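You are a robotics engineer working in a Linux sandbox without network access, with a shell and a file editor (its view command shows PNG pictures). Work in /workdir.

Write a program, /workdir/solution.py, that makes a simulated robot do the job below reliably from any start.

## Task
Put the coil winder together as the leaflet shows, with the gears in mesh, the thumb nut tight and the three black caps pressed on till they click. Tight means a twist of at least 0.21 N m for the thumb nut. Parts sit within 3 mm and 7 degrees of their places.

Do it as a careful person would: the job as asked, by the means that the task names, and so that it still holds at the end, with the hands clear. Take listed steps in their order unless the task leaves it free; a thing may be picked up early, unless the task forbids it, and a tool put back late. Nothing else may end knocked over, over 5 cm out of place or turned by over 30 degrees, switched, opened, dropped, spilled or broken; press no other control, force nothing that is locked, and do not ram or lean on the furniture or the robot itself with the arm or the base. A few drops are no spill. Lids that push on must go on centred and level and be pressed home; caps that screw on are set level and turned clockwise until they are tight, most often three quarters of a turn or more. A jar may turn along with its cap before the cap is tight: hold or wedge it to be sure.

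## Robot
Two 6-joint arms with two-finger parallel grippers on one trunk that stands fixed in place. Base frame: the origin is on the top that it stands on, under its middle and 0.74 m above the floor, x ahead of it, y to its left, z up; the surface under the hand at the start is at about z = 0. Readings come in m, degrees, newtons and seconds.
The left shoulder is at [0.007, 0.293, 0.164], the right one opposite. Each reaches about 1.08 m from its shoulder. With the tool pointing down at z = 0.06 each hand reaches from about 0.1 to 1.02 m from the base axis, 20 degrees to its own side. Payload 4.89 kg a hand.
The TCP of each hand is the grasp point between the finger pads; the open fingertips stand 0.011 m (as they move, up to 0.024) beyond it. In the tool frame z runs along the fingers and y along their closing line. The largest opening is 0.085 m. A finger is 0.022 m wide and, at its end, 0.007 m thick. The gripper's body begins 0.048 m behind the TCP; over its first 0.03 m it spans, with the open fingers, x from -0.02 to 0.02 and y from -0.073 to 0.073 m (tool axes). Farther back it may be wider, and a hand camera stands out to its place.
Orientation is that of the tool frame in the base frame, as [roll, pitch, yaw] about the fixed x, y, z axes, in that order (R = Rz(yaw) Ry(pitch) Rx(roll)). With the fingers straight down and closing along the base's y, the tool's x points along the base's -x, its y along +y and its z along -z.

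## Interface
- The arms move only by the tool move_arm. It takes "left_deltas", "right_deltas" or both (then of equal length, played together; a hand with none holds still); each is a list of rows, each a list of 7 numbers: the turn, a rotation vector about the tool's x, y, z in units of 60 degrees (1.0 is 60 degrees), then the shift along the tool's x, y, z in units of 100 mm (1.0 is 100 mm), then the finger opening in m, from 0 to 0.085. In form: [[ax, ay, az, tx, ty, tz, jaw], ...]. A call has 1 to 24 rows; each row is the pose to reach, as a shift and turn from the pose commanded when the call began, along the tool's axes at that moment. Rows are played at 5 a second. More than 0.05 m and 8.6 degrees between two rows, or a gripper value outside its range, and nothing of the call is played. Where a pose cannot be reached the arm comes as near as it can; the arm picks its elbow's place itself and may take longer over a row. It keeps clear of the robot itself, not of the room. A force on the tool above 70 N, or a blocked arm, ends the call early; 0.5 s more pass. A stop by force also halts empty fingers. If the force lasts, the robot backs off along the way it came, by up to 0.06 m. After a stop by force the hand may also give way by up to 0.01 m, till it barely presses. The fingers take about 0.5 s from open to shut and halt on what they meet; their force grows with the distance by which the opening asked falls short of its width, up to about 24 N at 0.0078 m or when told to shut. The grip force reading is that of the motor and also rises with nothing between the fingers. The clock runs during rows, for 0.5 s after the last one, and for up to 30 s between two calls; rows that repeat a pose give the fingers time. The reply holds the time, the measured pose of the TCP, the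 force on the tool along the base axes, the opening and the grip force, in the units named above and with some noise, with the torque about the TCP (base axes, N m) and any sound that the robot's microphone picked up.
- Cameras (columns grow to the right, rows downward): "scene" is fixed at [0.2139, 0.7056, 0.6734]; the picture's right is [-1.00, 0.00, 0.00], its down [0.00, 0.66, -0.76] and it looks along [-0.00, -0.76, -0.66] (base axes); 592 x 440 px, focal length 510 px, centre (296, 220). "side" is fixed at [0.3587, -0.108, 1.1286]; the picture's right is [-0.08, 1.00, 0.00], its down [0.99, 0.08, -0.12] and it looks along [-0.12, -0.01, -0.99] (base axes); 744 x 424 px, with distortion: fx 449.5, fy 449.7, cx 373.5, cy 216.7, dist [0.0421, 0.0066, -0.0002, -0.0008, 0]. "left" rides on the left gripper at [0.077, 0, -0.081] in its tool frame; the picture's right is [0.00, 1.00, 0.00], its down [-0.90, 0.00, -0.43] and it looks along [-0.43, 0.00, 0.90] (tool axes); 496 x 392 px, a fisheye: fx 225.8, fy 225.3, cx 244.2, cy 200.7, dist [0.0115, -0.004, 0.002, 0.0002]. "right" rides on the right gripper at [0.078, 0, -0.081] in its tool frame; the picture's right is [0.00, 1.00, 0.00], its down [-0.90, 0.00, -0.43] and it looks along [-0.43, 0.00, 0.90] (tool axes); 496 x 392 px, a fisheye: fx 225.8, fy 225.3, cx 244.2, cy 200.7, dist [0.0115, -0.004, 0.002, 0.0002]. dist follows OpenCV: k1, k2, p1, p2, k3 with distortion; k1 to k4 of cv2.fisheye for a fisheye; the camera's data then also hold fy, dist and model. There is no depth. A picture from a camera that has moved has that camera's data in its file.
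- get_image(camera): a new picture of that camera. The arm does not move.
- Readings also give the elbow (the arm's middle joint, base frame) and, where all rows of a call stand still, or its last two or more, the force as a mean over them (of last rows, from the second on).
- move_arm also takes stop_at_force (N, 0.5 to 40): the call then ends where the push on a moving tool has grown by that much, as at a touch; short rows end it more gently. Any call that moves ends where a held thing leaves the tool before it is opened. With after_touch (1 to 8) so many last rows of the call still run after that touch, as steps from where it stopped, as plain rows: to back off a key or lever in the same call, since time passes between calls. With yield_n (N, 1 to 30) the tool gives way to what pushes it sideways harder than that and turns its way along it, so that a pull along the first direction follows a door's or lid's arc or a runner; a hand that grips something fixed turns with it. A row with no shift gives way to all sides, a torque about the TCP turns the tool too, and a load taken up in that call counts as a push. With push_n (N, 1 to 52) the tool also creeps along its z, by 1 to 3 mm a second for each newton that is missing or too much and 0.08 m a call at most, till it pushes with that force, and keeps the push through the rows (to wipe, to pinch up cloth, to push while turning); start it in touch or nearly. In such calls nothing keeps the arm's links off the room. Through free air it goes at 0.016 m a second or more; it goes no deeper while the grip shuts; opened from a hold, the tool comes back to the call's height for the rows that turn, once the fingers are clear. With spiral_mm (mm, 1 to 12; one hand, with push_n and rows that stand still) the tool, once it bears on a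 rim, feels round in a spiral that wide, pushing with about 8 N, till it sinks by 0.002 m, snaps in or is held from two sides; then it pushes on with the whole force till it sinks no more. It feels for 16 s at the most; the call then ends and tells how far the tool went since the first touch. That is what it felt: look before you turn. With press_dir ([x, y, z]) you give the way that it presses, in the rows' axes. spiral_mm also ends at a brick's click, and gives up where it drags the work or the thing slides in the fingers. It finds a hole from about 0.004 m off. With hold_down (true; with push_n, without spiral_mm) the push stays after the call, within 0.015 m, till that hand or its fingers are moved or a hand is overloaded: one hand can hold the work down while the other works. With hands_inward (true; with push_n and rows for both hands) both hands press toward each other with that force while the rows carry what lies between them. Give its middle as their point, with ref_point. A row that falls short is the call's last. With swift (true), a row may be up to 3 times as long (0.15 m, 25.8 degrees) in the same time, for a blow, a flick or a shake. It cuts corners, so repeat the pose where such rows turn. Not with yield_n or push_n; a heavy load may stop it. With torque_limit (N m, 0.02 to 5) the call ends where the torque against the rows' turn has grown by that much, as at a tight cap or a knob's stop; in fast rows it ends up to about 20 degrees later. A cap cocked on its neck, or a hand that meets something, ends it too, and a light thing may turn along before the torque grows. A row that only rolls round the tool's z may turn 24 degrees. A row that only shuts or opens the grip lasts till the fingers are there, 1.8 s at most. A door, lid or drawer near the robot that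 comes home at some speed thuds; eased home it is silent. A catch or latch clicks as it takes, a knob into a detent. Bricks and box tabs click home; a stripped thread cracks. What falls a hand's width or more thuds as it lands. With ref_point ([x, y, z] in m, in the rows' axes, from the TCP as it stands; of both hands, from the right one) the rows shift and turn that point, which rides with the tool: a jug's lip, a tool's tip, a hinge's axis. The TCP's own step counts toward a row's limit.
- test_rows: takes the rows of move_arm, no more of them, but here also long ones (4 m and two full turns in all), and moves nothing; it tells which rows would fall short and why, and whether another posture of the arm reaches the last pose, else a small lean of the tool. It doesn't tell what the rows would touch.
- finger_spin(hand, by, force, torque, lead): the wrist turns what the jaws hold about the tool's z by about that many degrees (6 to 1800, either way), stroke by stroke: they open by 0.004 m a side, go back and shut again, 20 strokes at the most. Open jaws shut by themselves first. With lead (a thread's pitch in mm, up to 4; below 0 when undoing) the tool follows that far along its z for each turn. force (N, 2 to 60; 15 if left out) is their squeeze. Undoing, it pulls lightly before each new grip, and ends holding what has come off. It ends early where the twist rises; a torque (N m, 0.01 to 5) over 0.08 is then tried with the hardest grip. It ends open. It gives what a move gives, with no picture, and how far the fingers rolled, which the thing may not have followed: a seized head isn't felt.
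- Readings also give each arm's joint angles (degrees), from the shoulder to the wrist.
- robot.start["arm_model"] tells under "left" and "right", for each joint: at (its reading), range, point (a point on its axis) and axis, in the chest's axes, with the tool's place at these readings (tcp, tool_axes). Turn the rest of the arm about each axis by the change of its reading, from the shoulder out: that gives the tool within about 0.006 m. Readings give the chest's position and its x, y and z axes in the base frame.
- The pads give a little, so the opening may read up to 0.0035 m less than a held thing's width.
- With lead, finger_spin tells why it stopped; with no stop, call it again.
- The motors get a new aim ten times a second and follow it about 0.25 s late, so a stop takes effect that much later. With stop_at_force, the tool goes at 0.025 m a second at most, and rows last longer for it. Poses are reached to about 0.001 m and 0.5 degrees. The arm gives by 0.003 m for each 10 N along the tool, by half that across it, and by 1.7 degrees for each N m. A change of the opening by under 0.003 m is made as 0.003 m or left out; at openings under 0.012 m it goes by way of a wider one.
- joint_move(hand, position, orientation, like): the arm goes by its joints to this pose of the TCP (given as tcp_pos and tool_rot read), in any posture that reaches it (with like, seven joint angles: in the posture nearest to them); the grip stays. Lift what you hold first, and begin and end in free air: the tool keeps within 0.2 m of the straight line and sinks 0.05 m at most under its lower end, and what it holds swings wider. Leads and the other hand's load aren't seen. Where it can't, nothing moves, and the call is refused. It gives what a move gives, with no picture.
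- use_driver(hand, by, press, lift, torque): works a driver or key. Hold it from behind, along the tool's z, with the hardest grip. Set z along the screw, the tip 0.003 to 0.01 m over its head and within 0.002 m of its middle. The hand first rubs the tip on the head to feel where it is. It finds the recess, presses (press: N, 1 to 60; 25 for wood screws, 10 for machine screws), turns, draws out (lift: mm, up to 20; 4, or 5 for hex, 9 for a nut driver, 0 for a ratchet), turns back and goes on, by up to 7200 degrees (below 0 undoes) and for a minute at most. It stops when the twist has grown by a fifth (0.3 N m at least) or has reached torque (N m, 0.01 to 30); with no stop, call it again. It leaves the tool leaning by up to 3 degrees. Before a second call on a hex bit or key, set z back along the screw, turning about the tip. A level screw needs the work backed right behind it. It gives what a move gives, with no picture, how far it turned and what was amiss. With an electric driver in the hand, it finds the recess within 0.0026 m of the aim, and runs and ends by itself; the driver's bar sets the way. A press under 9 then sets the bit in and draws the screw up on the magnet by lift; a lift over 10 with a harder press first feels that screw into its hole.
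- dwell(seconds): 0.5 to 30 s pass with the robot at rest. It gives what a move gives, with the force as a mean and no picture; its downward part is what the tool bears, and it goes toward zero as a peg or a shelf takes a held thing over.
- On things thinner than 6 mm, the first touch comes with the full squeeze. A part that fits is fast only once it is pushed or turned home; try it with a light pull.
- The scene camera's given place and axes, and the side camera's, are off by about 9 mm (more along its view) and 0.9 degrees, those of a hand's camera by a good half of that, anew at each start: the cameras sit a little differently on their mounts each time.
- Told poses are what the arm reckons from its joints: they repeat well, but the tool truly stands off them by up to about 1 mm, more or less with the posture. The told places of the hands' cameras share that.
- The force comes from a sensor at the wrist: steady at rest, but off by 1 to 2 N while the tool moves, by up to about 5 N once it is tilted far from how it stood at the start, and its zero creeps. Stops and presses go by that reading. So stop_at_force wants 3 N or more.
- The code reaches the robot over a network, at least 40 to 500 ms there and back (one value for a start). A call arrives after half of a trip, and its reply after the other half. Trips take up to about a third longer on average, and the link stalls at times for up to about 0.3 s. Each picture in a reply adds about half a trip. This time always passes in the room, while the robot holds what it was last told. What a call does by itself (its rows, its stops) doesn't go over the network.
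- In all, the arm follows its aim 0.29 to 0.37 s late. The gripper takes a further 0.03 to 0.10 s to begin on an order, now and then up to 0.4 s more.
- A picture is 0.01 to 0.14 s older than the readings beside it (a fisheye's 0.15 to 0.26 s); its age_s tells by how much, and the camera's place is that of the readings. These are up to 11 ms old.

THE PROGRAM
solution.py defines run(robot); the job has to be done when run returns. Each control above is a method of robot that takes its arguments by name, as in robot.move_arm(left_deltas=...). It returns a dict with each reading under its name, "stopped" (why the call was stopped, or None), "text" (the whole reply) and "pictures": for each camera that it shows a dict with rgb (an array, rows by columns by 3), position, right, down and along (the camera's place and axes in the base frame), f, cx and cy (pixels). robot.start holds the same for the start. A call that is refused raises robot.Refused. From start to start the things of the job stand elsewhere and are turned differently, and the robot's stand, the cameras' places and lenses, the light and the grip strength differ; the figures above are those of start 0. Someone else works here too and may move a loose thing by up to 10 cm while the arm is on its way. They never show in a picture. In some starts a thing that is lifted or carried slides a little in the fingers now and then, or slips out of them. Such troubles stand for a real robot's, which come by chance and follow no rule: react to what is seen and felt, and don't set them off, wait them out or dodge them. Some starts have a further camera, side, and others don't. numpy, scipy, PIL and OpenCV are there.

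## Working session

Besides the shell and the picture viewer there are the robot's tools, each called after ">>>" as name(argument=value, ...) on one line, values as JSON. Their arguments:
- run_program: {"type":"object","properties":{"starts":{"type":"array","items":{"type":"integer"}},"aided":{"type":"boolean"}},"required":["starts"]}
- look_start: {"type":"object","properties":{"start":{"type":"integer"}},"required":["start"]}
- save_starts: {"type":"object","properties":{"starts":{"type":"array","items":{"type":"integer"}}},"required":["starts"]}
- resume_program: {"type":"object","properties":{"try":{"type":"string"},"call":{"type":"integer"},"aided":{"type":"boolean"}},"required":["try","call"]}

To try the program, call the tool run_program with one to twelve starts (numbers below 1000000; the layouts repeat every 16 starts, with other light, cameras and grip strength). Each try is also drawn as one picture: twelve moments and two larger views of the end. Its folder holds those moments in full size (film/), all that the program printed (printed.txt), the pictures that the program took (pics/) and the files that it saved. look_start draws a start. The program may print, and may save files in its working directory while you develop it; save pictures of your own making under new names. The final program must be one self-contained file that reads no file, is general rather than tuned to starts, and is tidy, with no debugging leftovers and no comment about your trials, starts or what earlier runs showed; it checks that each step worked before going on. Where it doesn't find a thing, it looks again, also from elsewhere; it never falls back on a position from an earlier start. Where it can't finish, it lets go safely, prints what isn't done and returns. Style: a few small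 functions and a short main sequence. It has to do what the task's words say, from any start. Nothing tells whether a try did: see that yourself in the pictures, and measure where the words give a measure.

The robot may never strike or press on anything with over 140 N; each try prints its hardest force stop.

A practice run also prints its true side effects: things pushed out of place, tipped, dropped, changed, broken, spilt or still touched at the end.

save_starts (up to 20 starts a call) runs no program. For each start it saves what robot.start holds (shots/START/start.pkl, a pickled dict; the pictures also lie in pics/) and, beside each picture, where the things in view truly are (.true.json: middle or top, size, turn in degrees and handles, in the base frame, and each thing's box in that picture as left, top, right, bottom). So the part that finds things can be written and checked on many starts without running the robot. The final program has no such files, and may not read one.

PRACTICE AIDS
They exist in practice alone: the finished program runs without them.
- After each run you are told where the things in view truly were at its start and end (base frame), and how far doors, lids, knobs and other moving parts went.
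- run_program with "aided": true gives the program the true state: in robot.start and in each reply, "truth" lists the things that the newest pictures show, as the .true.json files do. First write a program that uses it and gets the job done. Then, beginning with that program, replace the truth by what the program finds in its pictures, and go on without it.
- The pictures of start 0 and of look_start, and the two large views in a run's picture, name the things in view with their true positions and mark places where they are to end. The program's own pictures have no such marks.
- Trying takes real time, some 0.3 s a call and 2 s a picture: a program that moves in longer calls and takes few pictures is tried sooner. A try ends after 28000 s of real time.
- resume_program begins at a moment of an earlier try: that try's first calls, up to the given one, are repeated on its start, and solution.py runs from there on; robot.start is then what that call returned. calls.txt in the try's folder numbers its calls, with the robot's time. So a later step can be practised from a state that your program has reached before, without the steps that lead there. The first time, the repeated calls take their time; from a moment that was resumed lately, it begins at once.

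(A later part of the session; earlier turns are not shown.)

```bash
cd /workdir/dev; ls; cat build.sh; wc -l p*.py; cat p1_head.py p2_view.py
```

```text
ba.py
ba2.py
ba3.py
build.sh
cal0.pkl
cal7.pkl
cases.py
common.py
drops.py
e1.py
e2.py
e3.py
e4.py
e5.py
e6.py
e7.py
e8.py
e9.py
ed.py
geo.py
kin.py
lib0.py
lib1.py
lie.py
nn.py
notes.sh
offline.py
old3
p1_head.py
p2_view.py
p3_hand.py
p4_base.py
p5_parts.py
p6_pick.py
p7_fallen.py
p8_fit.py
plan.py
prof.py
resume.py
show.py
show.sh
slip.py
spy.py
t1.py
t10.py
t11.py
t12.py
t13.py
t14.py
t15.py
t16.py
t17.py
t18.py
t19.py
t2.py
t20.py
t21.py
t22.py
t23.py
t24.py
t25.py
t26.py
t27.py
t28.py
t29.py
t3.py
t30.py
t31.py
t32.py
t33.py
t34.py
t35.py
t36.py
t37.py
t38.py
t39.py
t4.py
t5.py
t6.py
t7.py
t8.py
t9.py
walls.py
#!/bin/bash
cd /workdir/dev; cat p1_head.py p2_view.py p3_hand.py p4_base.py p5_parts.py p6_pick.py p7_fallen.py p8_fit.py "$@" > ../solution.py; python -m pyflakes ../solution.py 2>/dev/null; python -c "import ast;ast.parse(open('/workdir/solution.py').read())"
   43 p1_head.py
  129 p2_view.py
  165 p3_hand.py
   64 p4_base.py
  174 p5_parts.py
  220 p6_pick.py
  251 p7_fallen.py
  210 p8_fit.py
    2 plan.py
   24 prof.py
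 1282 total
"""Assembles the coil winder in the order of its leaflet. Lengths in metres, angles in degrees."""
from dataclasses import dataclass
from functools import partial
from itertools import chain, islice, product

import cv2
import numpy as np
from scipy.ndimage import map_coordinates
from scipy.optimize import least_squares, minimize
from scipy.spatial.transform import Rotation

UP = np.array([0.0, 0.0, 1.0])
OPEN = 0.085
CLEAR = 0.135                     # height of the TCP at which an empty hand clears all the work


class Trouble(Exception):
    """A step did not work out."""


def turn(yaw):
    return Rotation.from_euler("z", yaw, degrees=True)


def heading(yaw):
    return np.array([np.cos(np.radians(yaw)), np.sin(np.radians(yaw)), 0.0])


def bearing(vector):
    return np.degrees(np.arctan2(vector[1], vector[0]))


def wrap(angle, period=360.0):
    return (angle + period / 2) % period - period / 2


def at_height(point, z):
    return np.array([point[0], point[1], z])


def apart(a, b):
    return np.hypot(a[0] - b[0], a[1] - b[1])



# ---------------------------------------------------------------- pictures

LENS = np.array([0.0, -0.0346, -0.1062])      # the lens as seen from the TCP, along the camera's axes


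class View:
    """A picture of a hand's fisheye camera, whose place follows from the TCP and the camera's mount."""

    def __init__(self, picture, tcp, mount):
        self.rgb = picture["rgb"].astype(np.float32)
        self.focal = np.array([picture["f"], picture["fy"]])
        self.middle = np.array([picture["cx"], picture["cy"]])
        self.bend = np.r_[np.asarray(picture["dist"])[::-1], 1.0]
        self.tcp = tcp
        self.told_axes = Rotation.from_matrix(np.array([picture[k] for k in ("right", "down", "along")]).T)
        self.remount(mount)

    def remount(self, mount):
        self.place = self.tcp + self.told_axes.apply(LENS + mount[:3])
        self.axes = (self.told_axes * Rotation.from_rotvec(mount[3:6])).as_matrix()

    def pixels(self, points):
        q = (points - self.place) @ self.axes
        across = np.hypot(q[..., 0], q[..., 1]) + 1e-12
        angle = np.arctan2(across, q[..., 2])
        return self.middle + self.focal * q[..., :2] * (angle * np.polyval(self.bend, angle ** 2) / across)[..., None]

    def free(self, pixels):
        """Which pixels lie in the picture, clear of the open gripper."""
        x, y = np.moveaxis((pixels - self.middle) / self.focal, -1, 0)
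        return (np.hypot(x, y) < 1.03) & (pixels[..., 1] > 4) & ((y < 0.08) | ((abs(x) < 0.26) & (y < 0.55)))

    def colours(self, pixels):
        where = [pixels[..., 1], pixels[..., 0]]
        return np.stack([map_coordinates(self.rgb[..., c], where, order=1, mode="nearest") for c in range(3)], -1)

    def plan(self, centre, half, step):
        """The level plane through centre as seen from above: its points, colours and what is in sight."""
        ticks = np.arange(-round(half / step), round(half / step) + 1) * step
        points = centre + np.stack([*np.meshgrid(ticks, ticks), np.zeros((len(ticks),) * 2)], -1)
        pixels = self.pixels(points)
        return points, self.colours(pixels), self.free(pixels)

    def edges(self, points, tangents, reach):
        """The sharpest change of colour within reach pixels across each point of an outline."""
        start = self.pixels(points)
        along = self.pixels(points + 1e-4 * tangents) - start
        normals = along[:, ::-1] * [1, -1] / np.linalg.norm(along, axis=1)[:, None]
        steps = np.arange(-reach - 1.0, reach + 1.01, 0.25)
        line = self.colours(start[:, None] + steps[:, None] * normals[:, None])
        change = np.linalg.norm(line[:, 6:] - line[:, :-6], axis=2)
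        steps = steps[3:-3]
        best = np.clip(change.argmax(1), 1, len(steps) - 2)
        before, peak, after = (change[np.arange(len(best)), best + k] for k in (-1, 0, 1))
        shift = steps[best] + 0.125 * (before - after) / np.minimum(before - 2 * peak + after, -1e-6)
        found = (peak > 7) & (peak >= np.maximum(before, after)) & self.free(start)
        return start + shift[:, None] * normals, normals, found

    def misfit(self, points, edges):
        pixels, normals, found = edges
        return ((self.pixels(points) - pixels) * normals).sum(1)[found]


def circle(radius, z, count=48):
    angles = np.arange(count) * 2 * np.pi / count
    out = np.stack([np.cos(angles), np.sin(angles), 0 * angles], 1)
    return radius * out + z * UP, np.cross(UP, out)


def line(a, b, z, count):
    a, b = at_height(a, z), at_height(b, z)
    return np.linspace(a, b, count), np.tile((b - a) / np.linalg.norm(b - a), (count, 1))


def joined(outlines):
    return tuple(np.concatenate(parts) for parts in zip(*outlines))


def placed(outline, pose):
    """An outline (points and tangents) put at a pose: x, y, z and yaw."""
    return turn(pose[3]).apply(outline[0]) + pose[:3], turn(pose[3]).apply(outline[1])


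def edge_field(colours, seen, blur):
    """The direction of the edge at each point as a complex number of twice its angle; near 0 without an edge."""
    smooth = cv2.GaussianBlur(colours, (0, 0), blur)
    slope = cv2.Sobel(smooth, cv2.CV_32F, 1, 0) + 1j * cv2.Sobel(smooth, cv2.CV_32F, 0, 1)
    field = (slope ** 2).sum(2)
    return seen * field / (abs(field) + (40.0 / blur) ** 2)


def outline_match(field, outline, step):
    """How well an outline, put down at each point of a plan, lies along the edges there (1 at best)."""
    points, tangents = outline
    cells = np.round(points[:, :2] / step).astype(int)
    half = abs(cells).max()
    kernel = np.zeros((2 * half + 1,) * 2, complex)
    np.add.at(kernel, (cells[:, 1] + half, cells[:, 0] + half), -(tangents[:, 0] + 1j * tangents[:, 1]) ** 2)
    return sum(cv2.filter2D(part(field).astype(np.float32), -1, part(kernel).astype(np.float32),
                            borderType=cv2.BORDER_CONSTANT) for part in (np.real, np.imag)) / len(points)


def search(view, outline, foot, half, yaws, step):
    """The pose near foot at which an outline lies best along the edges of a picture."""
    level = foot + np.median(outline[0][:, 2]) * UP
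    points, colours, seen = view.plan(level, half + 1.5 * abs(outline[0][:, :2]).max(), step)
    field = edge_field(colours, seen, 1.5)
    near = abs(points - level).max(2) <= half
    scores = []
    for yaw in yaws:
        marks, tangents = placed(outline, np.r_[foot, yaw])
        rays = marks - view.place
        marks = view.place + rays * (level[2] - view.place[2]) / rays[:, 2:]
        scores.append(np.where(near, outline_match(field, (marks - level, tangents), step), -1.0))
    which, row, column = np.unravel_index(np.argmax(scores), np.shape(scores))
    return np.r_[points[row, column, :2], foot[2], yaws[which]]


def settle(view, outline, pose, reaches, doubt):
    """Slides an outline onto the edges near it, by about doubt; gives its pose, the edges and the share that fits."""
    shift = np.zeros(4)
    for reach in reaches:
        edges = view.edges(*placed(outline, pose + shift * doubt), reach)
        shift = least_squares(lambda s: np.r_[view.misfit(placed(outline, pose + s * doubt)[0], edges), 0.5 * s],
                              shift, loss="cauchy", f_scale=reach / 6, max_nfev=12).x
    pose = pose + shift * doubt
    return pose, edges, np.sum(abs(view.misfit(placed(outline, pose)[0], edges)) < 0.8) / len(outline[0])
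```

```bash
cd /workdir/dev; cat p3_hand.py p4_base.py
```

```text
# ---------------------------------------------------------------- hands

def tool(yaw, lean=0.0):
    """Fingers down with the camera behind them as seen along yaw; lean swings the wrist that way."""
    return Rotation.from_euler("ZY", [yaw, 180.0 + lean], degrees=True)


def fingertips(opening):
    """How far the fingertips stand beyond the TCP."""
    return 0.011 + 0.93 * (np.sqrt(0.05715 ** 2 - (opening / 2 - 0.0049) ** 2) - 0.04304)


def hull(opening):
    """Points on the fingers, their links, the gripper's body, the wrist and the camera, in the tool frame."""
    tip, gap = fingertips(opening), opening / 2
    boxes = [((-0.011, 0.011), (gap, gap + 0.008), (tip - 0.03, tip)),
             ((-0.014, 0.014), (gap, gap + 0.025), (-0.048, tip - 0.035)),
             ((-0.02, 0.02), (0.0, 0.073), (-0.09, -0.048)), ((0.04, 0.1), (0.0, 0.025), (-0.1, -0.055)),
             ((-0.045, 0.045), (0.0, 0.045), (-0.18, -0.1)), ((-0.06, 0.06), (0.0, 0.06), (-0.31, -0.2))]
    points = np.array([point for box in boxes for point in product(*(np.linspace(*span, 6) for span in box))])
    return np.r_[points, points * [1, -1, 1]]


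class Hand:
    def __init__(self, robot, side):
        self.robot, self.side = robot, side
        self.root = at_height(robot.start["arm_model"][side]["point"][0], 0.0)
        self.outward = np.sign(self.root[1])
        self.home = np.array([0.37, 0.025 + 0.315 * self.outward, 0.30])
        self.mount = np.zeros(6)      # correction to the told place of its camera
        self.base = None              # pose of the winder's base as this hand finds it
        self.columns = {}             # what stands in the way, as upright cylinders: x, y, radius and top
        self.bench = Bench()
        self.mishap = None            # where it last lost or missed the part that it is fitting
        self.misses = []              # places and yaws at which a grasp failed
        self.part = None              # what it holds
        self.load = np.zeros(3)       # the foot of that part in the tool frame
        self.slant = 0.0              # the lean at which that part stands upright
        self.askew = 180.0            # the base's yaw less the hand's when that part goes on
        self.jaw = OPEN
        self.clicks = 0
        self.read(robot.start)

    def read(self, reply):
        self.text = reply["text"]
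        self.clicks += "snap" in self.text or "click" in self.text
        self.pos = np.array(reply[self.side + "_tcp_pos"], float)
        self.rot = Rotation.from_euler("xyz", reply[self.side + "_tool_rot"], degrees=True)
        self.width = reply[self.side + "_gripper_width"]
        self.holds = reply[self.side + "_gripper_force"] > 0.6 and self.width > 0.008
        joints = reply[self.side + "_joint angles"]
        wound = self.outward * (joints[6] - joints[0])
        self.yaw = wound + wrap(bearing(self.rot.apply([0, 1, 0])) - 90.0 - wound)
        back = -self.rot.apply(UP)
        self.lean = np.degrees(np.arctan2(back @ heading(self.yaw), back[2]))
        return reply["stopped"]

    @property
    def foot(self):
        return self.pos + self.rot.apply(self.load)

    def on_base(self, place):
        return self.base[:3] + turn(self.base[3]).apply(place)

    def rows(self, poses):
        """Poses given in the base frame, as the robot takes them."""
        back, rows, last = self.rot.inv(), [], np.zeros(3)
        for pos, rot in poses:
            spin = (back * rot).as_rotvec(degrees=True)
            if np.linalg.norm(spin - last) > 180:
                spin *= 1 - 360 / np.linalg.norm(spin)
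            rows.append([*spin / 60, *back.apply(pos - self.pos) * 10, self.jaw])
            last = spin
        return {self.side + "_deltas": np.array(rows).tolist()}

    def play(self, poses, **options):
        try:
            return self.read(self.robot.move_arm(**self.rows(poses), **options))
        except self.robot.Refused as refusal:
            raise Trouble(refusal) from refusal

    def move(self, pos, yaw=None, lean=0.0, pace=1.0, **options):
        """Goes along a straight line; tells why it was stopped, if it was."""
        goal = np.r_[pos, self.yaw if yaw is None else yaw, lean]
        for _ in range(5):
            start = np.r_[self.pos, self.yaw, self.lean]
            way = goal - start
            count = int(max(np.linalg.norm(way[:3]) / 0.035, np.linalg.norm(way[3:]) / 8.0) / pace) + 1
            marks = start + way * np.minimum(np.arange(1, count + 2) / count, 1)[:22, None]
            stopped = self.play([(m[:3], tool(*m[3:])) for m in marks], **options)
            if stopped or count < 22:
                break
        return stopped

    def touch(self, pos, lean=0.0):
        """Creeps towards pos until it meets something."""
        return self.move(pos, lean=lean, pace=0.06, stop_at_force=4)

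    def go(self, pos, yaw=None, lean=0.0):
        """A move through free air, which has to arrive."""
        stopped = self.move(pos, yaw, lean)
        if stopped or np.linalg.norm(self.pos - pos) > 0.02:
            raise Trouble(stopped or f"a place is out of the {self.side} hand's reach")

    def rise(self, z):
        if self.pos[2] < z - 0.003:
            self.go(at_height(self.pos, z), lean=self.lean)

    def travel(self, pos, yaw, lean=0.0, height=CLEAR):
        """Goes to the given height, across, and up or down to pos."""
        height = max(height, min(pos[2], self.pos[2]))
        if abs(self.pos[2] - height) > 0.003:
            self.go(at_height(self.pos, height), lean=self.lean)
        if lean > self.lean + 5:
            self.go(self.pos, yaw, lean)
        self.go(at_height(pos, height), yaw, lean)
        if abs(pos[2] - height) > 0.003:
            self.go(pos, yaw, lean)

    def still(self, rows=3, **options):
        return self.play([(self.pos, self.rot)] * rows, **options)

    def grip(self, opening):
        self.jaw = float(np.clip(opening, 0.0, OPEN))
        return self.still()

    def look(self):
        return View(self.robot.get_image(camera=self.side)["pictures"][self.side], self.pos, self.mount)

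    def park(self):
        self.jaw = OPEN
        if np.linalg.norm(self.pos - self.home) > 0.01:
            self.travel(self.home, 0.0)

    def can_reach(self, pos, yaw, lean):
        """Not where the arm folds up, comes down low, swings its elbow out beyond its foot or runs out of twist."""
        back = -tool(yaw, lean).apply(UP)
        wrist = pos + 0.242 * back - self.root
        reach = np.hypot(*wrist[:2])
        if not 0.256 < reach < 0.8:
            return False
        ahead = heading(bearing(wrist) + self.outward * np.degrees(np.arcsin(0.134 / reach)))
        tilt = np.arctan2(back @ ahead, back[2])
        out, up = wrist @ ahead - 0.1 * np.cos(tilt), wrist[2] - 0.164 + 0.1 * np.sin(tilt)
        span = np.hypot(out, up)
        rise = np.arctan2(up, out) + np.arccos(min((0.425 ** 2 + span ** 2 - 0.392 ** 2) / (0.85 * span), 1.0))
        return up > 0.01 and self.outward * 0.425 * np.cos(rise) * ahead[1] < 0.058 and abs(yaw - bearing(ahead)) < 160

    def room(self, pos, yaw, lean, opening, wary=True):
        """The least gap between the hand at this pose and the winder or, if wary, whatever may stand on the bench."""
        points = pos + tool(yaw, lean).apply(hull(opening))
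        u, v, z = turn(-self.base[3]).apply(points - self.base[:3]).T
        beside = np.maximum(abs(u) - PLATE_SIZE[0], abs(v) - PLATE_SIZE[1])
        gaps = [np.maximum(beside, z - PLATE_SIZE[2]),
                np.where(wary & (beside > 0.035) & (z > RIM + 0.003), z - self.bench.height(points), 1.0)]
        gaps += [np.maximum(apart(points.T, column) - column[2], z - column[3]) for column in self.columns.values()]
        return np.min(gaps)

    def may_go(self, marks):
        """Asks the robot whether the hand would get through these positions, yaws and leans."""
        path = np.array([np.r_[self.pos, self.yaw, self.lean], *marks])
        steps = np.concatenate([np.linspace(a, b, 4)[1:] for a, b in zip(path, path[1:])])
        return "fall short" not in self.robot.test_rows(**self.rows([(m[:3], tool(*m[3:])) for m in steps]))["text"]


# ---------------------------------------------------------------- the base of the winder

PLATE_SIZE = (0.1344, 0.0543, 0.012)          # half its length, half its width and its height
DECK = 0.014


def base_outline():
    """Edges of the base plate, its label and its washers; x runs from the spool to the crank."""
    length, width, z = PLATE_SIZE
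    return joined([line((-0.125, width), (0.125, width), z, 40), line((-0.125, -width), (0.015, -width), z, 24),
                   line((0.103, -width), (0.127, -width), z, 6), line((0.03, -0.0385), (0.09, -0.0385), DECK, 12),
                   *(line((x, 0.018 * s), (x, 0.05 * s), z, 8) for x in (-length, length) for s in (-1, 1)),
                   *(line((x, -0.049), (x, -0.0415), DECK, 3) for x in (0.025, 0.0955))])


def base_edges(view, around, half, yaws):
    """The base as one picture shows it: its pose and edges, or None."""
    pose = search(view, base_outline(), at_height(around, 0.0), half, yaws, 0.002)
    pose, edges, share = settle(view, base_outline(), pose, (7, 4, 2), [0.01, 0.01, 0.01, 3.0])
    return (pose, edges) if share > 0.35 else None


def calibrate(views, sightings):
    """The camera's mount and the base's pose that agree best with all pictures."""
    points = base_outline()
    start = np.r_[np.zeros(6), sightings[0][0][[0, 1, 3]]]

    def misfit(x):
        there = placed(points, [x[6], x[7], 0.0, x[8]])[0]
        for view in views:
            view.remount(x[:6])
        return np.concatenate([view.misfit(there, seen[1]) for view, seen in zip(views, sightings)] + [20 * x[:6]])

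    for loss, scale in (("soft_l1", 1.0), ("cauchy", 0.3)):
        fit = least_squares(misfit, start, loss=loss, f_scale=scale, x_scale=[1e-3] * 8 + [0.3], max_nfev=30)
        start = fit.x
    return fit.x[:6], np.array([fit.x[6], fit.x[7], 0.0, fit.x[8]]), np.median(abs(fit.fun))


def find_base(hand):
    """Finds the base, and from pictures of it how this hand's camera sits on its mount."""
    for x, y in ((0.38, 0.0), (0.38, 0.12), (0.38, -0.12)):
        hand.travel(np.array([x, y, 0.30]), 0.0)
        views = [hand.look()]
        sightings = [base_edges(views[0], (x - 0.08, y), 0.16, np.arange(-130.0, -49.0, 2.0))]
        if sightings[0] is None:
            continue
        rough = sightings[0][0]
        near, far = -0.095 * hand.outward, 0.03 * hand.outward
        for along, yaw in ((far, -90), (near, -90), (near, 0), (far, 0), (far, 90), (near, 90)):
            hand.travel(at_height(rough, 0.0) + turn(rough[3]).apply([along, 0.03 * (yaw == 0), CLEAR]), yaw)
            view = hand.look()
            sighting = base_edges(view, rough, 0.03, rough[3] + np.array([-2.0, 0.0, 2.0]))
            if sighting:
                views.append(view)
                sightings.append(sighting)
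        mount, base, misfit = calibrate(views, sightings)
        if len(views) >= 5 and misfit < 0.5:
            hand.mount, hand.base = mount, base
            hand.bench.survey(views[0])
            return
    raise Trouble("the base was not found")
```

```bash
cd /workdir/dev; cat p5_parts.py p6_pick.py
```

```text
# ---------------------------------------------------------------- the parts

TRAY, RIM = 0.004, 0.016                      # heights of a tray's floor and rim
PAINTS = {
    "red": lambda r, g, b: r > 1.9 * g,
    "yellow": lambda r, g, b: (r > 0.95 * g) & (r < 1.6 * g) & (b < 0.88 * g) & (r > 80),
    "brass": lambda r, g, b: (r > 0.95 * g) & (r < 1.6 * g) & ((b < 0.88 * g) | (g > 215)) & (r > 80),
    "pink": lambda r, g, b: (r > 0.97 * g) & (r < 1.6 * g) & (b > 0.92 * g) & (b < 1.2 * g) & (r > 150),
    "white": lambda r, g, b: (abs(r - g) < 0.11 * g) & (abs(b - g) < 0.13 * g) & (g > 85),
    "black": lambda r, g, b: (r + b > 1.89 * g) & (r < 1.25 * g) & (b < 130) & ((r > 0.88 * g) | (g < 95)),
    "grey": lambda r, g, b: (r + b > 1.89 * g) & (r < 1.25 * g) & ((r > 0.88 * g) | ((g < 95) & (b < 130))),
    "blue": lambda r, g, b: (r < 0.92 * g) & (b > 1.08 * g),
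    "mat": lambda r, g, b: (r < 0.92 * g) & (b < 1.08 * g),
    "ground": lambda r, g, b: r < 0.9 * g,
}


@dataclass(eq=False)
class Part:
    name: str
    paint: str
    radius: float                 # of the face that shows from above
    face: float                   # height of that face above the part's foot
    rims: tuple                   # its sharp edges
    width: float                  # where the fingers take it
    tips: float                   # height of the fingertips above its foot
    body: tuple = ()              # its shape as cylinders (radius, bottom, top); a fallen part is taken by the first
    lobes: tuple = None           # number, radius and height of its teeth or corners
    skirt: tuple = None           # edges at its foot, which show only from their own side
    leeway: float = 55.0          # the tilt from which it drops onto its foot when let go


def rims(*circles):
    return joined([circle(radius, z, round(radius * 2000) + 12) for radius, z in circles])


def square(half, z):
    corners = [half * np.sqrt(2) * heading(yaw) for yaw in range(0, 361, 90)]
    return joined([line(0.9 * a + 0.1 * b, 0.1 * a + 0.9 * b, z, 14) for a, b in zip(corners, corners[1:])])


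HUB = rims((0.0097, 0.02), (0.0043, 0.02))
PAD = Part("brake pad", "red", 0.02, 0.008, rims((0.0198, 0.008), (0.0047, 0.008)), 0.04, 0.0015,
           ((0.02, 0.0, 0.008),))
SPOOL = Part("spool", "black", 0.027, 0.04, rims((0.0267, 0.04), (0.005, 0.04)), 0.054, 0.022,
             ((0.026, 0.0, 0.04),), leeway=38.0)
PLATE = Part("pressure plate", "yellow", 0.016, 0.008, rims((0.0156, 0.008), (0.0047, 0.008)), 0.032, 0.0015,
             ((0.016, 0.0, 0.008),))
NUT = Part("thumb nut", "white", 0.015, 0.016, rims((0.0147, 0.016), (0.0045, 0.016)), 0.03, 0.004,
           ((0.015, 0.006, 0.016), (0.008, 0.0, 0.006)), leeway=28.0)
PULLEY = Part("guide pulley", "pink", 0.017, 0.014, rims((0.0171, 0.014), (0.0044, 0.014)), 0.034, 0.0015,
              ((0.017, 0.0, 0.014),))
PINION = Part("chuck pinion", "brass", 0.008, 0.036, rims((0.008, 0.036), (0.0034, 0.036)), 0.016, 0.018,
              ((0.008, 0.012, 0.036), (0.0135, 0.0, 0.01)), (12, 0.012, 0.01), leeway=28.0)
IDLER = Part("idler gear", "white", 0.018, 0.012, HUB, 0.02, 0.0115,
             ((0.0195, 0.0, 0.01), (0.01, 0.01, 0.02)), (18, 0.018, 0.01))
CRANK = Part("crank gear", "yellow", 0.026, 0.012, HUB, 0.056, 0.002,
             ((0.0275, 0.0, 0.01), (0.01, 0.01, 0.02)), (26, 0.026, 0.01))
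CAP = Part("cap", "black", 0.0085, 0.014, rims((0.0084, 0.0138)), 0.017, 0.003,
           ((0.0085, 0.0, 0.014),), skirt=rims((0.0083, 0.0)), leeway=33.0)
MANDREL = Part("mandrel", "black", 0.007, 0.0265, None, 0.014, 0.017,
               ((0.0068, 0.0145, 0.0265), (0.0025, 0.0, 0.0145), (0.002, 0.0265, 0.056)), leeway=18.0)
HOLDER = Part("holder", "black", 0.024, 0.018, square(0.0238, 0.018), 0.048, 0.0,
              lobes=(4, 0.029, 0.018), skirt=square(0.0238, 0.0))
REVERSIBLE = (PAD, SPOOL, PLATE, PULLEY)


def painted(colours, paint):
    return PAINTS[paint](*np.moveaxis(colours, -1, 0))


class Bench:
    """How high things may stand on the bench, going by the colours in pictures from above."""
    MIDDLE, HALF, CELL = np.array([0.4, 0.0, 0.0]), 0.64, 0.004

    def __init__(self):
        self.cells = self.padded = np.float32(0.062)

    def survey(self, view):
        _, colours, seen = view.plan(self.MIDDLE, self.HALF, self.CELL)
        cells = np.select([seen & painted(colours, "mat"), seen & painted(colours, "ground")], [0.0, RIM], 0.062)
        self.cells = np.minimum(self.cells, cv2.medianBlur(cells.astype(np.float32), 3))
        bulky = cv2.blur(np.float32(self.cells > 2 * RIM), (23, 23)) > 0.5
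        self.padded = cv2.dilate(np.where(bulky, np.float32(0.3), self.cells), np.ones((5, 5)))

    def height(self, points, padded=True):
        where = np.moveaxis((points - self.MIDDLE + self.HALF) / self.CELL, -1, 0)
        return map_coordinates(self.padded if padded else self.cells, where[1::-1], order=0, mode="nearest")

    def bare(self, spot):
        return not self.height(at_height(spot, 0.0) + rims((0.012, 0.0), (0.028, 0.0), (0.044, 0.0))[0]).any()


def ring(view, centre, radius, z):
    return view.colours(view.pixels(circle(radius, z, 360)[0] + centre[:3]))


def phase(view, part, foot):
    """The bearing of one of the part's teeth or corners."""
    if not part.lobes:
        return 0.0
    count, radius, z = part.lobes
    within, across, beyond = (ring(view, foot, share * radius, z) for share in (0.78, 1.0, 1.3))
    return -np.degrees(np.angle(np.fft.fft(across @ np.median(within - beyond, 0))[count])) / count


def handle(view, foot):
    """The bearing of the crank's black handle."""
    dark = [painted(ring(view, foot, 0.018, z), "black") for z in (0.014, 0.022, 0.03, 0.038)]
    return np.degrees(np.angle(np.prod(dark, 0) @ np.exp(1j * np.radians(np.arange(360)))))


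def patches(points, marked, sought, radius, bore, least):
    """Where the marks of a plan form a round patch, among the sought points, and how well it stands out."""
    step = apart(points[0, 0], points[0, 1])
    ticks = np.arange(-round(0.05 / step), round(0.05 / step) + 1) * step
    out = np.hypot(*np.meshgrid(ticks, ticks))
    inside, around = (out < radius) & (out >= bore), abs(out - 1.2 * radius - 0.007) < 0.004
    score = sought * cv2.filter2D(marked.astype(np.float32), -1, inside / inside.sum() - around / around.sum())
    for _ in range(12):
        best = np.unravel_index(score.argmax(), score.shape)
        if score[best] < least:
            return
        yield points[best], score[best]
        score[np.linalg.norm(points - points[best], axis=2) < 1.8 * radius] = 0.0


def outline_of(view, part, pose):
    """The edges of a part that show in this view."""
    if part.skirt is None:
        return part.rims
    points, tangents = placed(part.skirt, pose)
    sight = (view.place - points) / np.linalg.norm(view.place - points, axis=1)[:, None]
    facing = (np.cross(tangents, UP) * sight).sum(1) > 0.1
    return joined([part.rims, (part.skirt[0][facing], part.skirt[1][facing])])


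def measure(view, part, foot, reach, doubt):
    """The pose of a part that stands within reach of foot, and the share of its edges that is found there."""
    yaw = phase(view, part, foot)
    outline = outline_of(view, part, np.r_[foot, yaw])
    pose = search(view, outline, foot, reach, yaw + np.array([0, -5, 5] if part is HOLDER else [0]), 0.0007)
    pose, _, share = settle(view, outline, pose, (2.5, 2, 1.5), [*doubt, 2.0])
    return np.r_[pose[:3], phase(view, part, pose)], share


def bore_shows(views, centre, end):
    """Above 0 if this end of a cap has a dark bore, below 0 if it is plain, 0 if no picture shows it."""
    frame, darkness = Rotation.align_vectors([end], [UP])[0], []
    for view in views:
        if (view.place - centre) @ end > 0.3 * np.linalg.norm(view.place - centre):
            middle, rim = (view.colours(view.pixels(centre + frame.apply(rims(*circles)[0]))).sum(1) for circles in
                           (((0.001, 0.007), (0.002, 0.007), (0.003, 0.007)), ((0.0062, 0.007),)))
            darkness.append(0.62 - np.percentile(middle, 20) / np.median(rim))
    return max(darkness, default=0.0)


def loose(view, part, centre, half, step):
    """Likely places of a loose part near centre, each with its merit (1 at best), the likeliest first."""
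    points, colours, seen = view.plan(at_height(centre, TRAY + part.face), half + 0.05, step)
    sought = seen & (abs(points[..., :2] - centre[:2]).max(2) <= half)
    found = []
    for face, stands_out in patches(points, seen & painted(colours, part.paint), sought, part.radius,
                                    0.0 if part is CAP else 0.004, 0.35):
        foot = at_height(face, TRAY)
        if painted(ring(view, foot, part.radius + 0.03, 0.0), "ground").mean() < 0.55:
            continue
        in_tray = painted(ring(view, foot, 1.2 * part.radius + 0.008, 0.0), "blue").mean() > 0.4
        pose, share = measure(view, part, at_height(foot, TRAY * in_tray), 0.009, (0.004, 0.004, 0.00001))
        if part is not CAP or bore_shows([view], pose[:3] + 0.007 * UP, UP) <= 0:
            found.append((pose, share * stands_out))
    return sorted(found, key=lambda sight: -sight[1])


# ---------------------------------------------------------------- finding and taking upright parts

LIFT = 0.06
LEAST_LEAN, MOST_LEAN = -24.0, 60.0


def outlooks(hand, near):
    """Pictures of the bench from one place after another, the nearer place first."""
    places = sorted([hand.home, np.array([0.40, hand.base[1], 0.30])], key=lambda place: apart(place, near))
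    hand.jaw = OPEN
    for which, yaw in ((0, 0.0), (1, 0.0), (1, 90.0), (1, -90.0), (0, -90.0), (0, 90.0)):
        hand.travel(places[which], yaw)
        view = hand.look()
        hand.bench.survey(view)
        yield view


def off_base(hand, view, part, pose):
    """Is this a part of its own, rather than something that stands on the base?"""
    face = pose[:3] + part.face * UP
    for z in (DECK, 0.04, 0.07, 0.094):
        seen = face + (view.place - face) * (z - face[2]) / (view.place[2] - face[2])
        u, v, _ = turn(-hand.base[3]).apply(seen - hand.base[:3])
        if abs(u) < 0.14 and abs(v) < (0.055 if z == DECK else 0.03):
            return False
    return True


def standing(hand, part):
    """Places where the part seems to stand: clear sightings at once, doubtful ones after all outlooks."""
    doubtful = []
    for view in outlooks(hand, hand.base if part is HOLDER else hand.home):
        found = [sight for sight in loose(view, part, view.place, 0.3, 0.002) if off_base(hand, view, part, sight[0])]
        note("outlook", [(p[:3].round(3).tolist(), round(m, 2)) for p, m in found[:3]])
        if found and found[0][1] > 0.42:
            yield found.pop(0)[0]
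        doubtful += found
    for pose, merit in sorted(doubtful, key=lambda sight: -sight[1])[:3]:
        if merit > 0.3:
            yield pose


def grasp_pose(part, foot, yaw, lean):
    """Where the TCP has to be; a leaning finger takes the part near its lowest corner."""
    aside = 0.008 * min(lean / 30.0, 1.0)
    contact = foot[:3] + (part.tips + (0.011 - aside) * np.sin(np.radians(lean))) * UP
    return contact + tool(yaw, lean).apply([aside, 0.0, -fingertips(part.width)])


def approaches(hand, foot):
    """The yaws and leans with which the hand can take a part here, the handiest first."""
    outward = bearing(foot[:3] - hand.root)
    for lean in range(0, 45, 4):
        for aside in sorted(range(-90, 91, 15), key=abs):
            if hand.can_reach(at_height(foot, 0.1 if lean else CLEAR), outward + aside, lean):
                yield outward + aside, lean


def first_free(hand, grasp, width, options):
    """The first of these yaws and leans with which the arm gets to its grasp clear of the winder and the robot."""
    options = list(options)
    roomy = (angles for angles in options if min(hand.room(grasp(*angles) + z * UP, *angles, opening, wary=False)
                                                 for z, opening in ((0.0, width + 0.014), (LIFT, OPEN))) > 0.002)
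    for yaw, lean in islice(chain(roomy, options), 40):
        pos = grasp(yaw, lean)
        above = pos - LIFT * tool(yaw, lean).apply(UP)
        if hand.may_go([[*mark, yaw, lean] for mark in (above, pos, pos + LIFT * UP)]):
            return yaw, lean
        note("not free", round(yaw), lean)
    raise Trouble("it lies out of reach")


def unevenness(view, centre, yaw, near, far):
    """How far a strip as wide as a finger, which leads away from centre, is from plain ground."""
    strip = np.array(list(product(np.arange(near, far, 0.002), np.arange(-0.012, 0.013, 0.002), [0.0])))
    colours = view.colours(view.pixels(centre + turn(yaw).apply(strip)))
    return 1.0 - painted(colours, "ground").mean() + colours.std(0).max() / 60


def clutter(view, contact, width, yaw):
    """How much is in the way of the two fingers."""
    return max(0.45, *(unevenness(view, contact, yaw + side, width / 2 + 0.004, width / 2 + 0.015) for side in (-90, 90)))


def hover(hand, part, pose):
    """Goes over a part and looks again, following it if it has moved; gives its pose and the picture, or None."""
    for _ in range(3):
        hand.jaw = OPEN
        yaw, lean = first_free(hand, partial(grasp_pose, part, pose), part.width, approaches(hand, pose))
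        above = grasp_pose(part, pose, yaw, lean) - LIFT * tool(yaw, lean).apply(UP)
        hand.travel(at_height(above, 0.11 if lean else CLEAR), yaw, lean, height=0.11 if lean else CLEAR)
        if hand.move(above, yaw, lean, stop_at_force=5):
            break
        view = hand.look()
        found = loose(view, part, pose, 0.11, 0.0012)
        note("hover", [(p[:3].round(4).tolist(), round(m, 2)) for p, m in found[:3]])
        found = [p for p, merit in found if merit > 0.45 and off_base(hand, view, part, p)]
        if not found:
            break
        aim, pose = pose, min(found, key=lambda p: apart(p, pose))
        if apart(aim, pose) < 0.012:
            return pose, view
    back_out(hand)


def back_out(hand):
    """Comes upright and clear of everything, away from the arm's foot."""
    hand.rise(0.1)
    if apart(hand.pos, hand.root) < 0.29:
        hand.go(at_height(hand.home, CLEAR), lean=hand.lean)
    hand.rise(CLEAR)
    if abs(hand.lean) > 2:
        hand.go(hand.pos)


def close_on(hand, part, width):
    """Squeezes the part, the soft pad lightly; tells whether there is something of that width between the fingers."""
    hand.grip(width - (0.0035 if part is PAD else 0.014))
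    return hand.holds and hand.width > width - 0.0045


def take(hand, part, foot, yaw, lean):
    hand.jaw = min(part.width + 0.014, OPEN)
    grasp = grasp_pose(part, foot, yaw, lean)
    hand.go(grasp - 0.045 * tool(yaw, lean).apply(UP), yaw, lean)
    if hand.move(grasp, yaw, lean, stop_at_force=5):
        if hand.pos[2] - grasp[2] > part.face - part.tips - 0.0065:
            hand.misses.append((foot, yaw))
            raise Trouble("the fingers met something beside it")
        hand.go(hand.pos + 0.002 * UP, yaw, lean)
    if not close_on(hand, part, part.width) or hand.width > part.width + 0.0045:
        raise Trouble("it is not in the hand")
    hand.part, hand.slant, hand.askew = part, lean, 180.0
    hand.load = hand.rot.inv().apply(foot[:3] - hand.pos) * [1, 0, 1]


def release(hand):
    hand.grip(hand.width + 0.014)
    hand.part = None
    hand.rise(hand.pos[2] + LIFT)


def missed(hand, place, yaw, radius=0.01):
    """How often a move like this one has failed here."""
    return sum(apart(place, there) < radius and abs(wrap(yaw - tried, 180.0)) < 25 for there, tried in hand.misses)


def bare_spot(hand, leans):
    """A bare spot on the bench, and a yaw at which the hand has room for these leans over it."""
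    def drawback(spot, yaw):
        gap = min(hand.room(spot + (0.025 - lean / 6000) * UP, yaw, lean, 0.07) for lean in leans)
        return (apart(spot, hand.home) + 0.5 * apart(spot, hand.base) + 0.0005 * abs(yaw)
                - 30 * min(gap, 0.012) + 9 * (gap < 0.002) + missed(hand, spot, yaw, 0.1))

    spots = [np.array([x, y, 0.0]) for x in np.arange(0.15, 0.56, 0.025) for y in np.arange(-0.4, 0.41, 0.025)]
    options = [(spot, yaw) for spot in filter(hand.bench.bare, spots) for yaw in range(-120, 121, 15)
               if all(hand.can_reach(spot + z * UP, yaw, lean) for z in (0.015, CLEAR) for lean in leans)]
    for spot, yaw in sorted(options, key=lambda option: drawback(*option))[:60]:
        if hand.may_go([[*spot[:2], z, yaw, lean] for lean in leans for z in (CLEAR, 0.015)]):
            note("lane", spot.round(3), yaw, round(drawback(spot, yaw), 3), np.round(leans))
            return spot, yaw
    raise Trouble("there is no room to set it down")


def carry(hand, pos, yaw, lean):
    """Brings a load to pos, leaning the hand only once it is there."""
    back_out(hand)
    if abs(lean) > 2:
        hand.travel(at_height(pos, CLEAR), yaw)
    hand.travel(pos, yaw, lean)


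def put_down(hand):
    """Sets what the hand holds on a bare spot, as near upright as the hand can turn it; gives that spot."""
    back_out(hand)
    lean = np.clip(hand.slant - 90.0 * (hand.part is MANDREL), 0.0, MOST_LEAN)
    again = hand.part is MANDREL or abs(hand.slant - lean) > hand.part.leeway
    spot, yaw = bare_spot(hand, (LEAST_LEAN * again, 0.0, lean))
    pos = spot - tool(yaw, lean).apply(hand.load)
    hand.misses.append((spot, yaw))
    carry(hand, at_height(pos, max(pos[2] + 0.02, 0.045)), yaw, lean)
    hand.misses.pop()
    hand.touch(at_height(pos, 0.005), lean)
    release(hand)
    back_out(hand)
    return spot


def grasp_angles(hand, part, pose, view):
    """The yaw and lean for a grasp; the crank is taken with its handle in line with the camera."""
    options = list(approaches(hand, pose))
    outward, lean = options[0]
    options.sort(key=lambda option: clutter(view, pose[:3] + part.tips * UP, part.width, option[0])
                 + missed(hand, pose, option[0]) + 0.02 * option[1] + 0.001 * abs(option[0] - hand.yaw))
    if part is CRANK and not lean and not missed(hand, pose, handle(view, pose)):
        options.insert(0, (outward + wrap(handle(view, pose) - outward, 180.0), 0))
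    return first_free(hand, partial(grasp_pose, part, pose), part.width, options)


def take_upright(hand, part, pose):
    """Takes a part that stands near pose, setting it down in between if it cannot be taken as it has to go on."""
    for moved in range(3):
        sight = hover(hand, HOLDER if part is MANDREL else part, pose)
        if not sight and not moved:
            return
        if not sight:
            break
        pose, view = sight
        if part is MANDREL:
            return take(hand, part, at_height(pose, 0.004), hand.yaw, 0.0)
        yaw, lean = grasp_angles(hand, part, pose, view)
        take(hand, part, pose, yaw, lean)
        if part is CRANK:
            hand.askew = wrap(handle(view, pose) - yaw)
        if not lean and abs(wrap(hand.askew, 180.0)) < 5:
            return
        pose = put_down(hand)
    raise Trouble("it could not be taken afresh")
```

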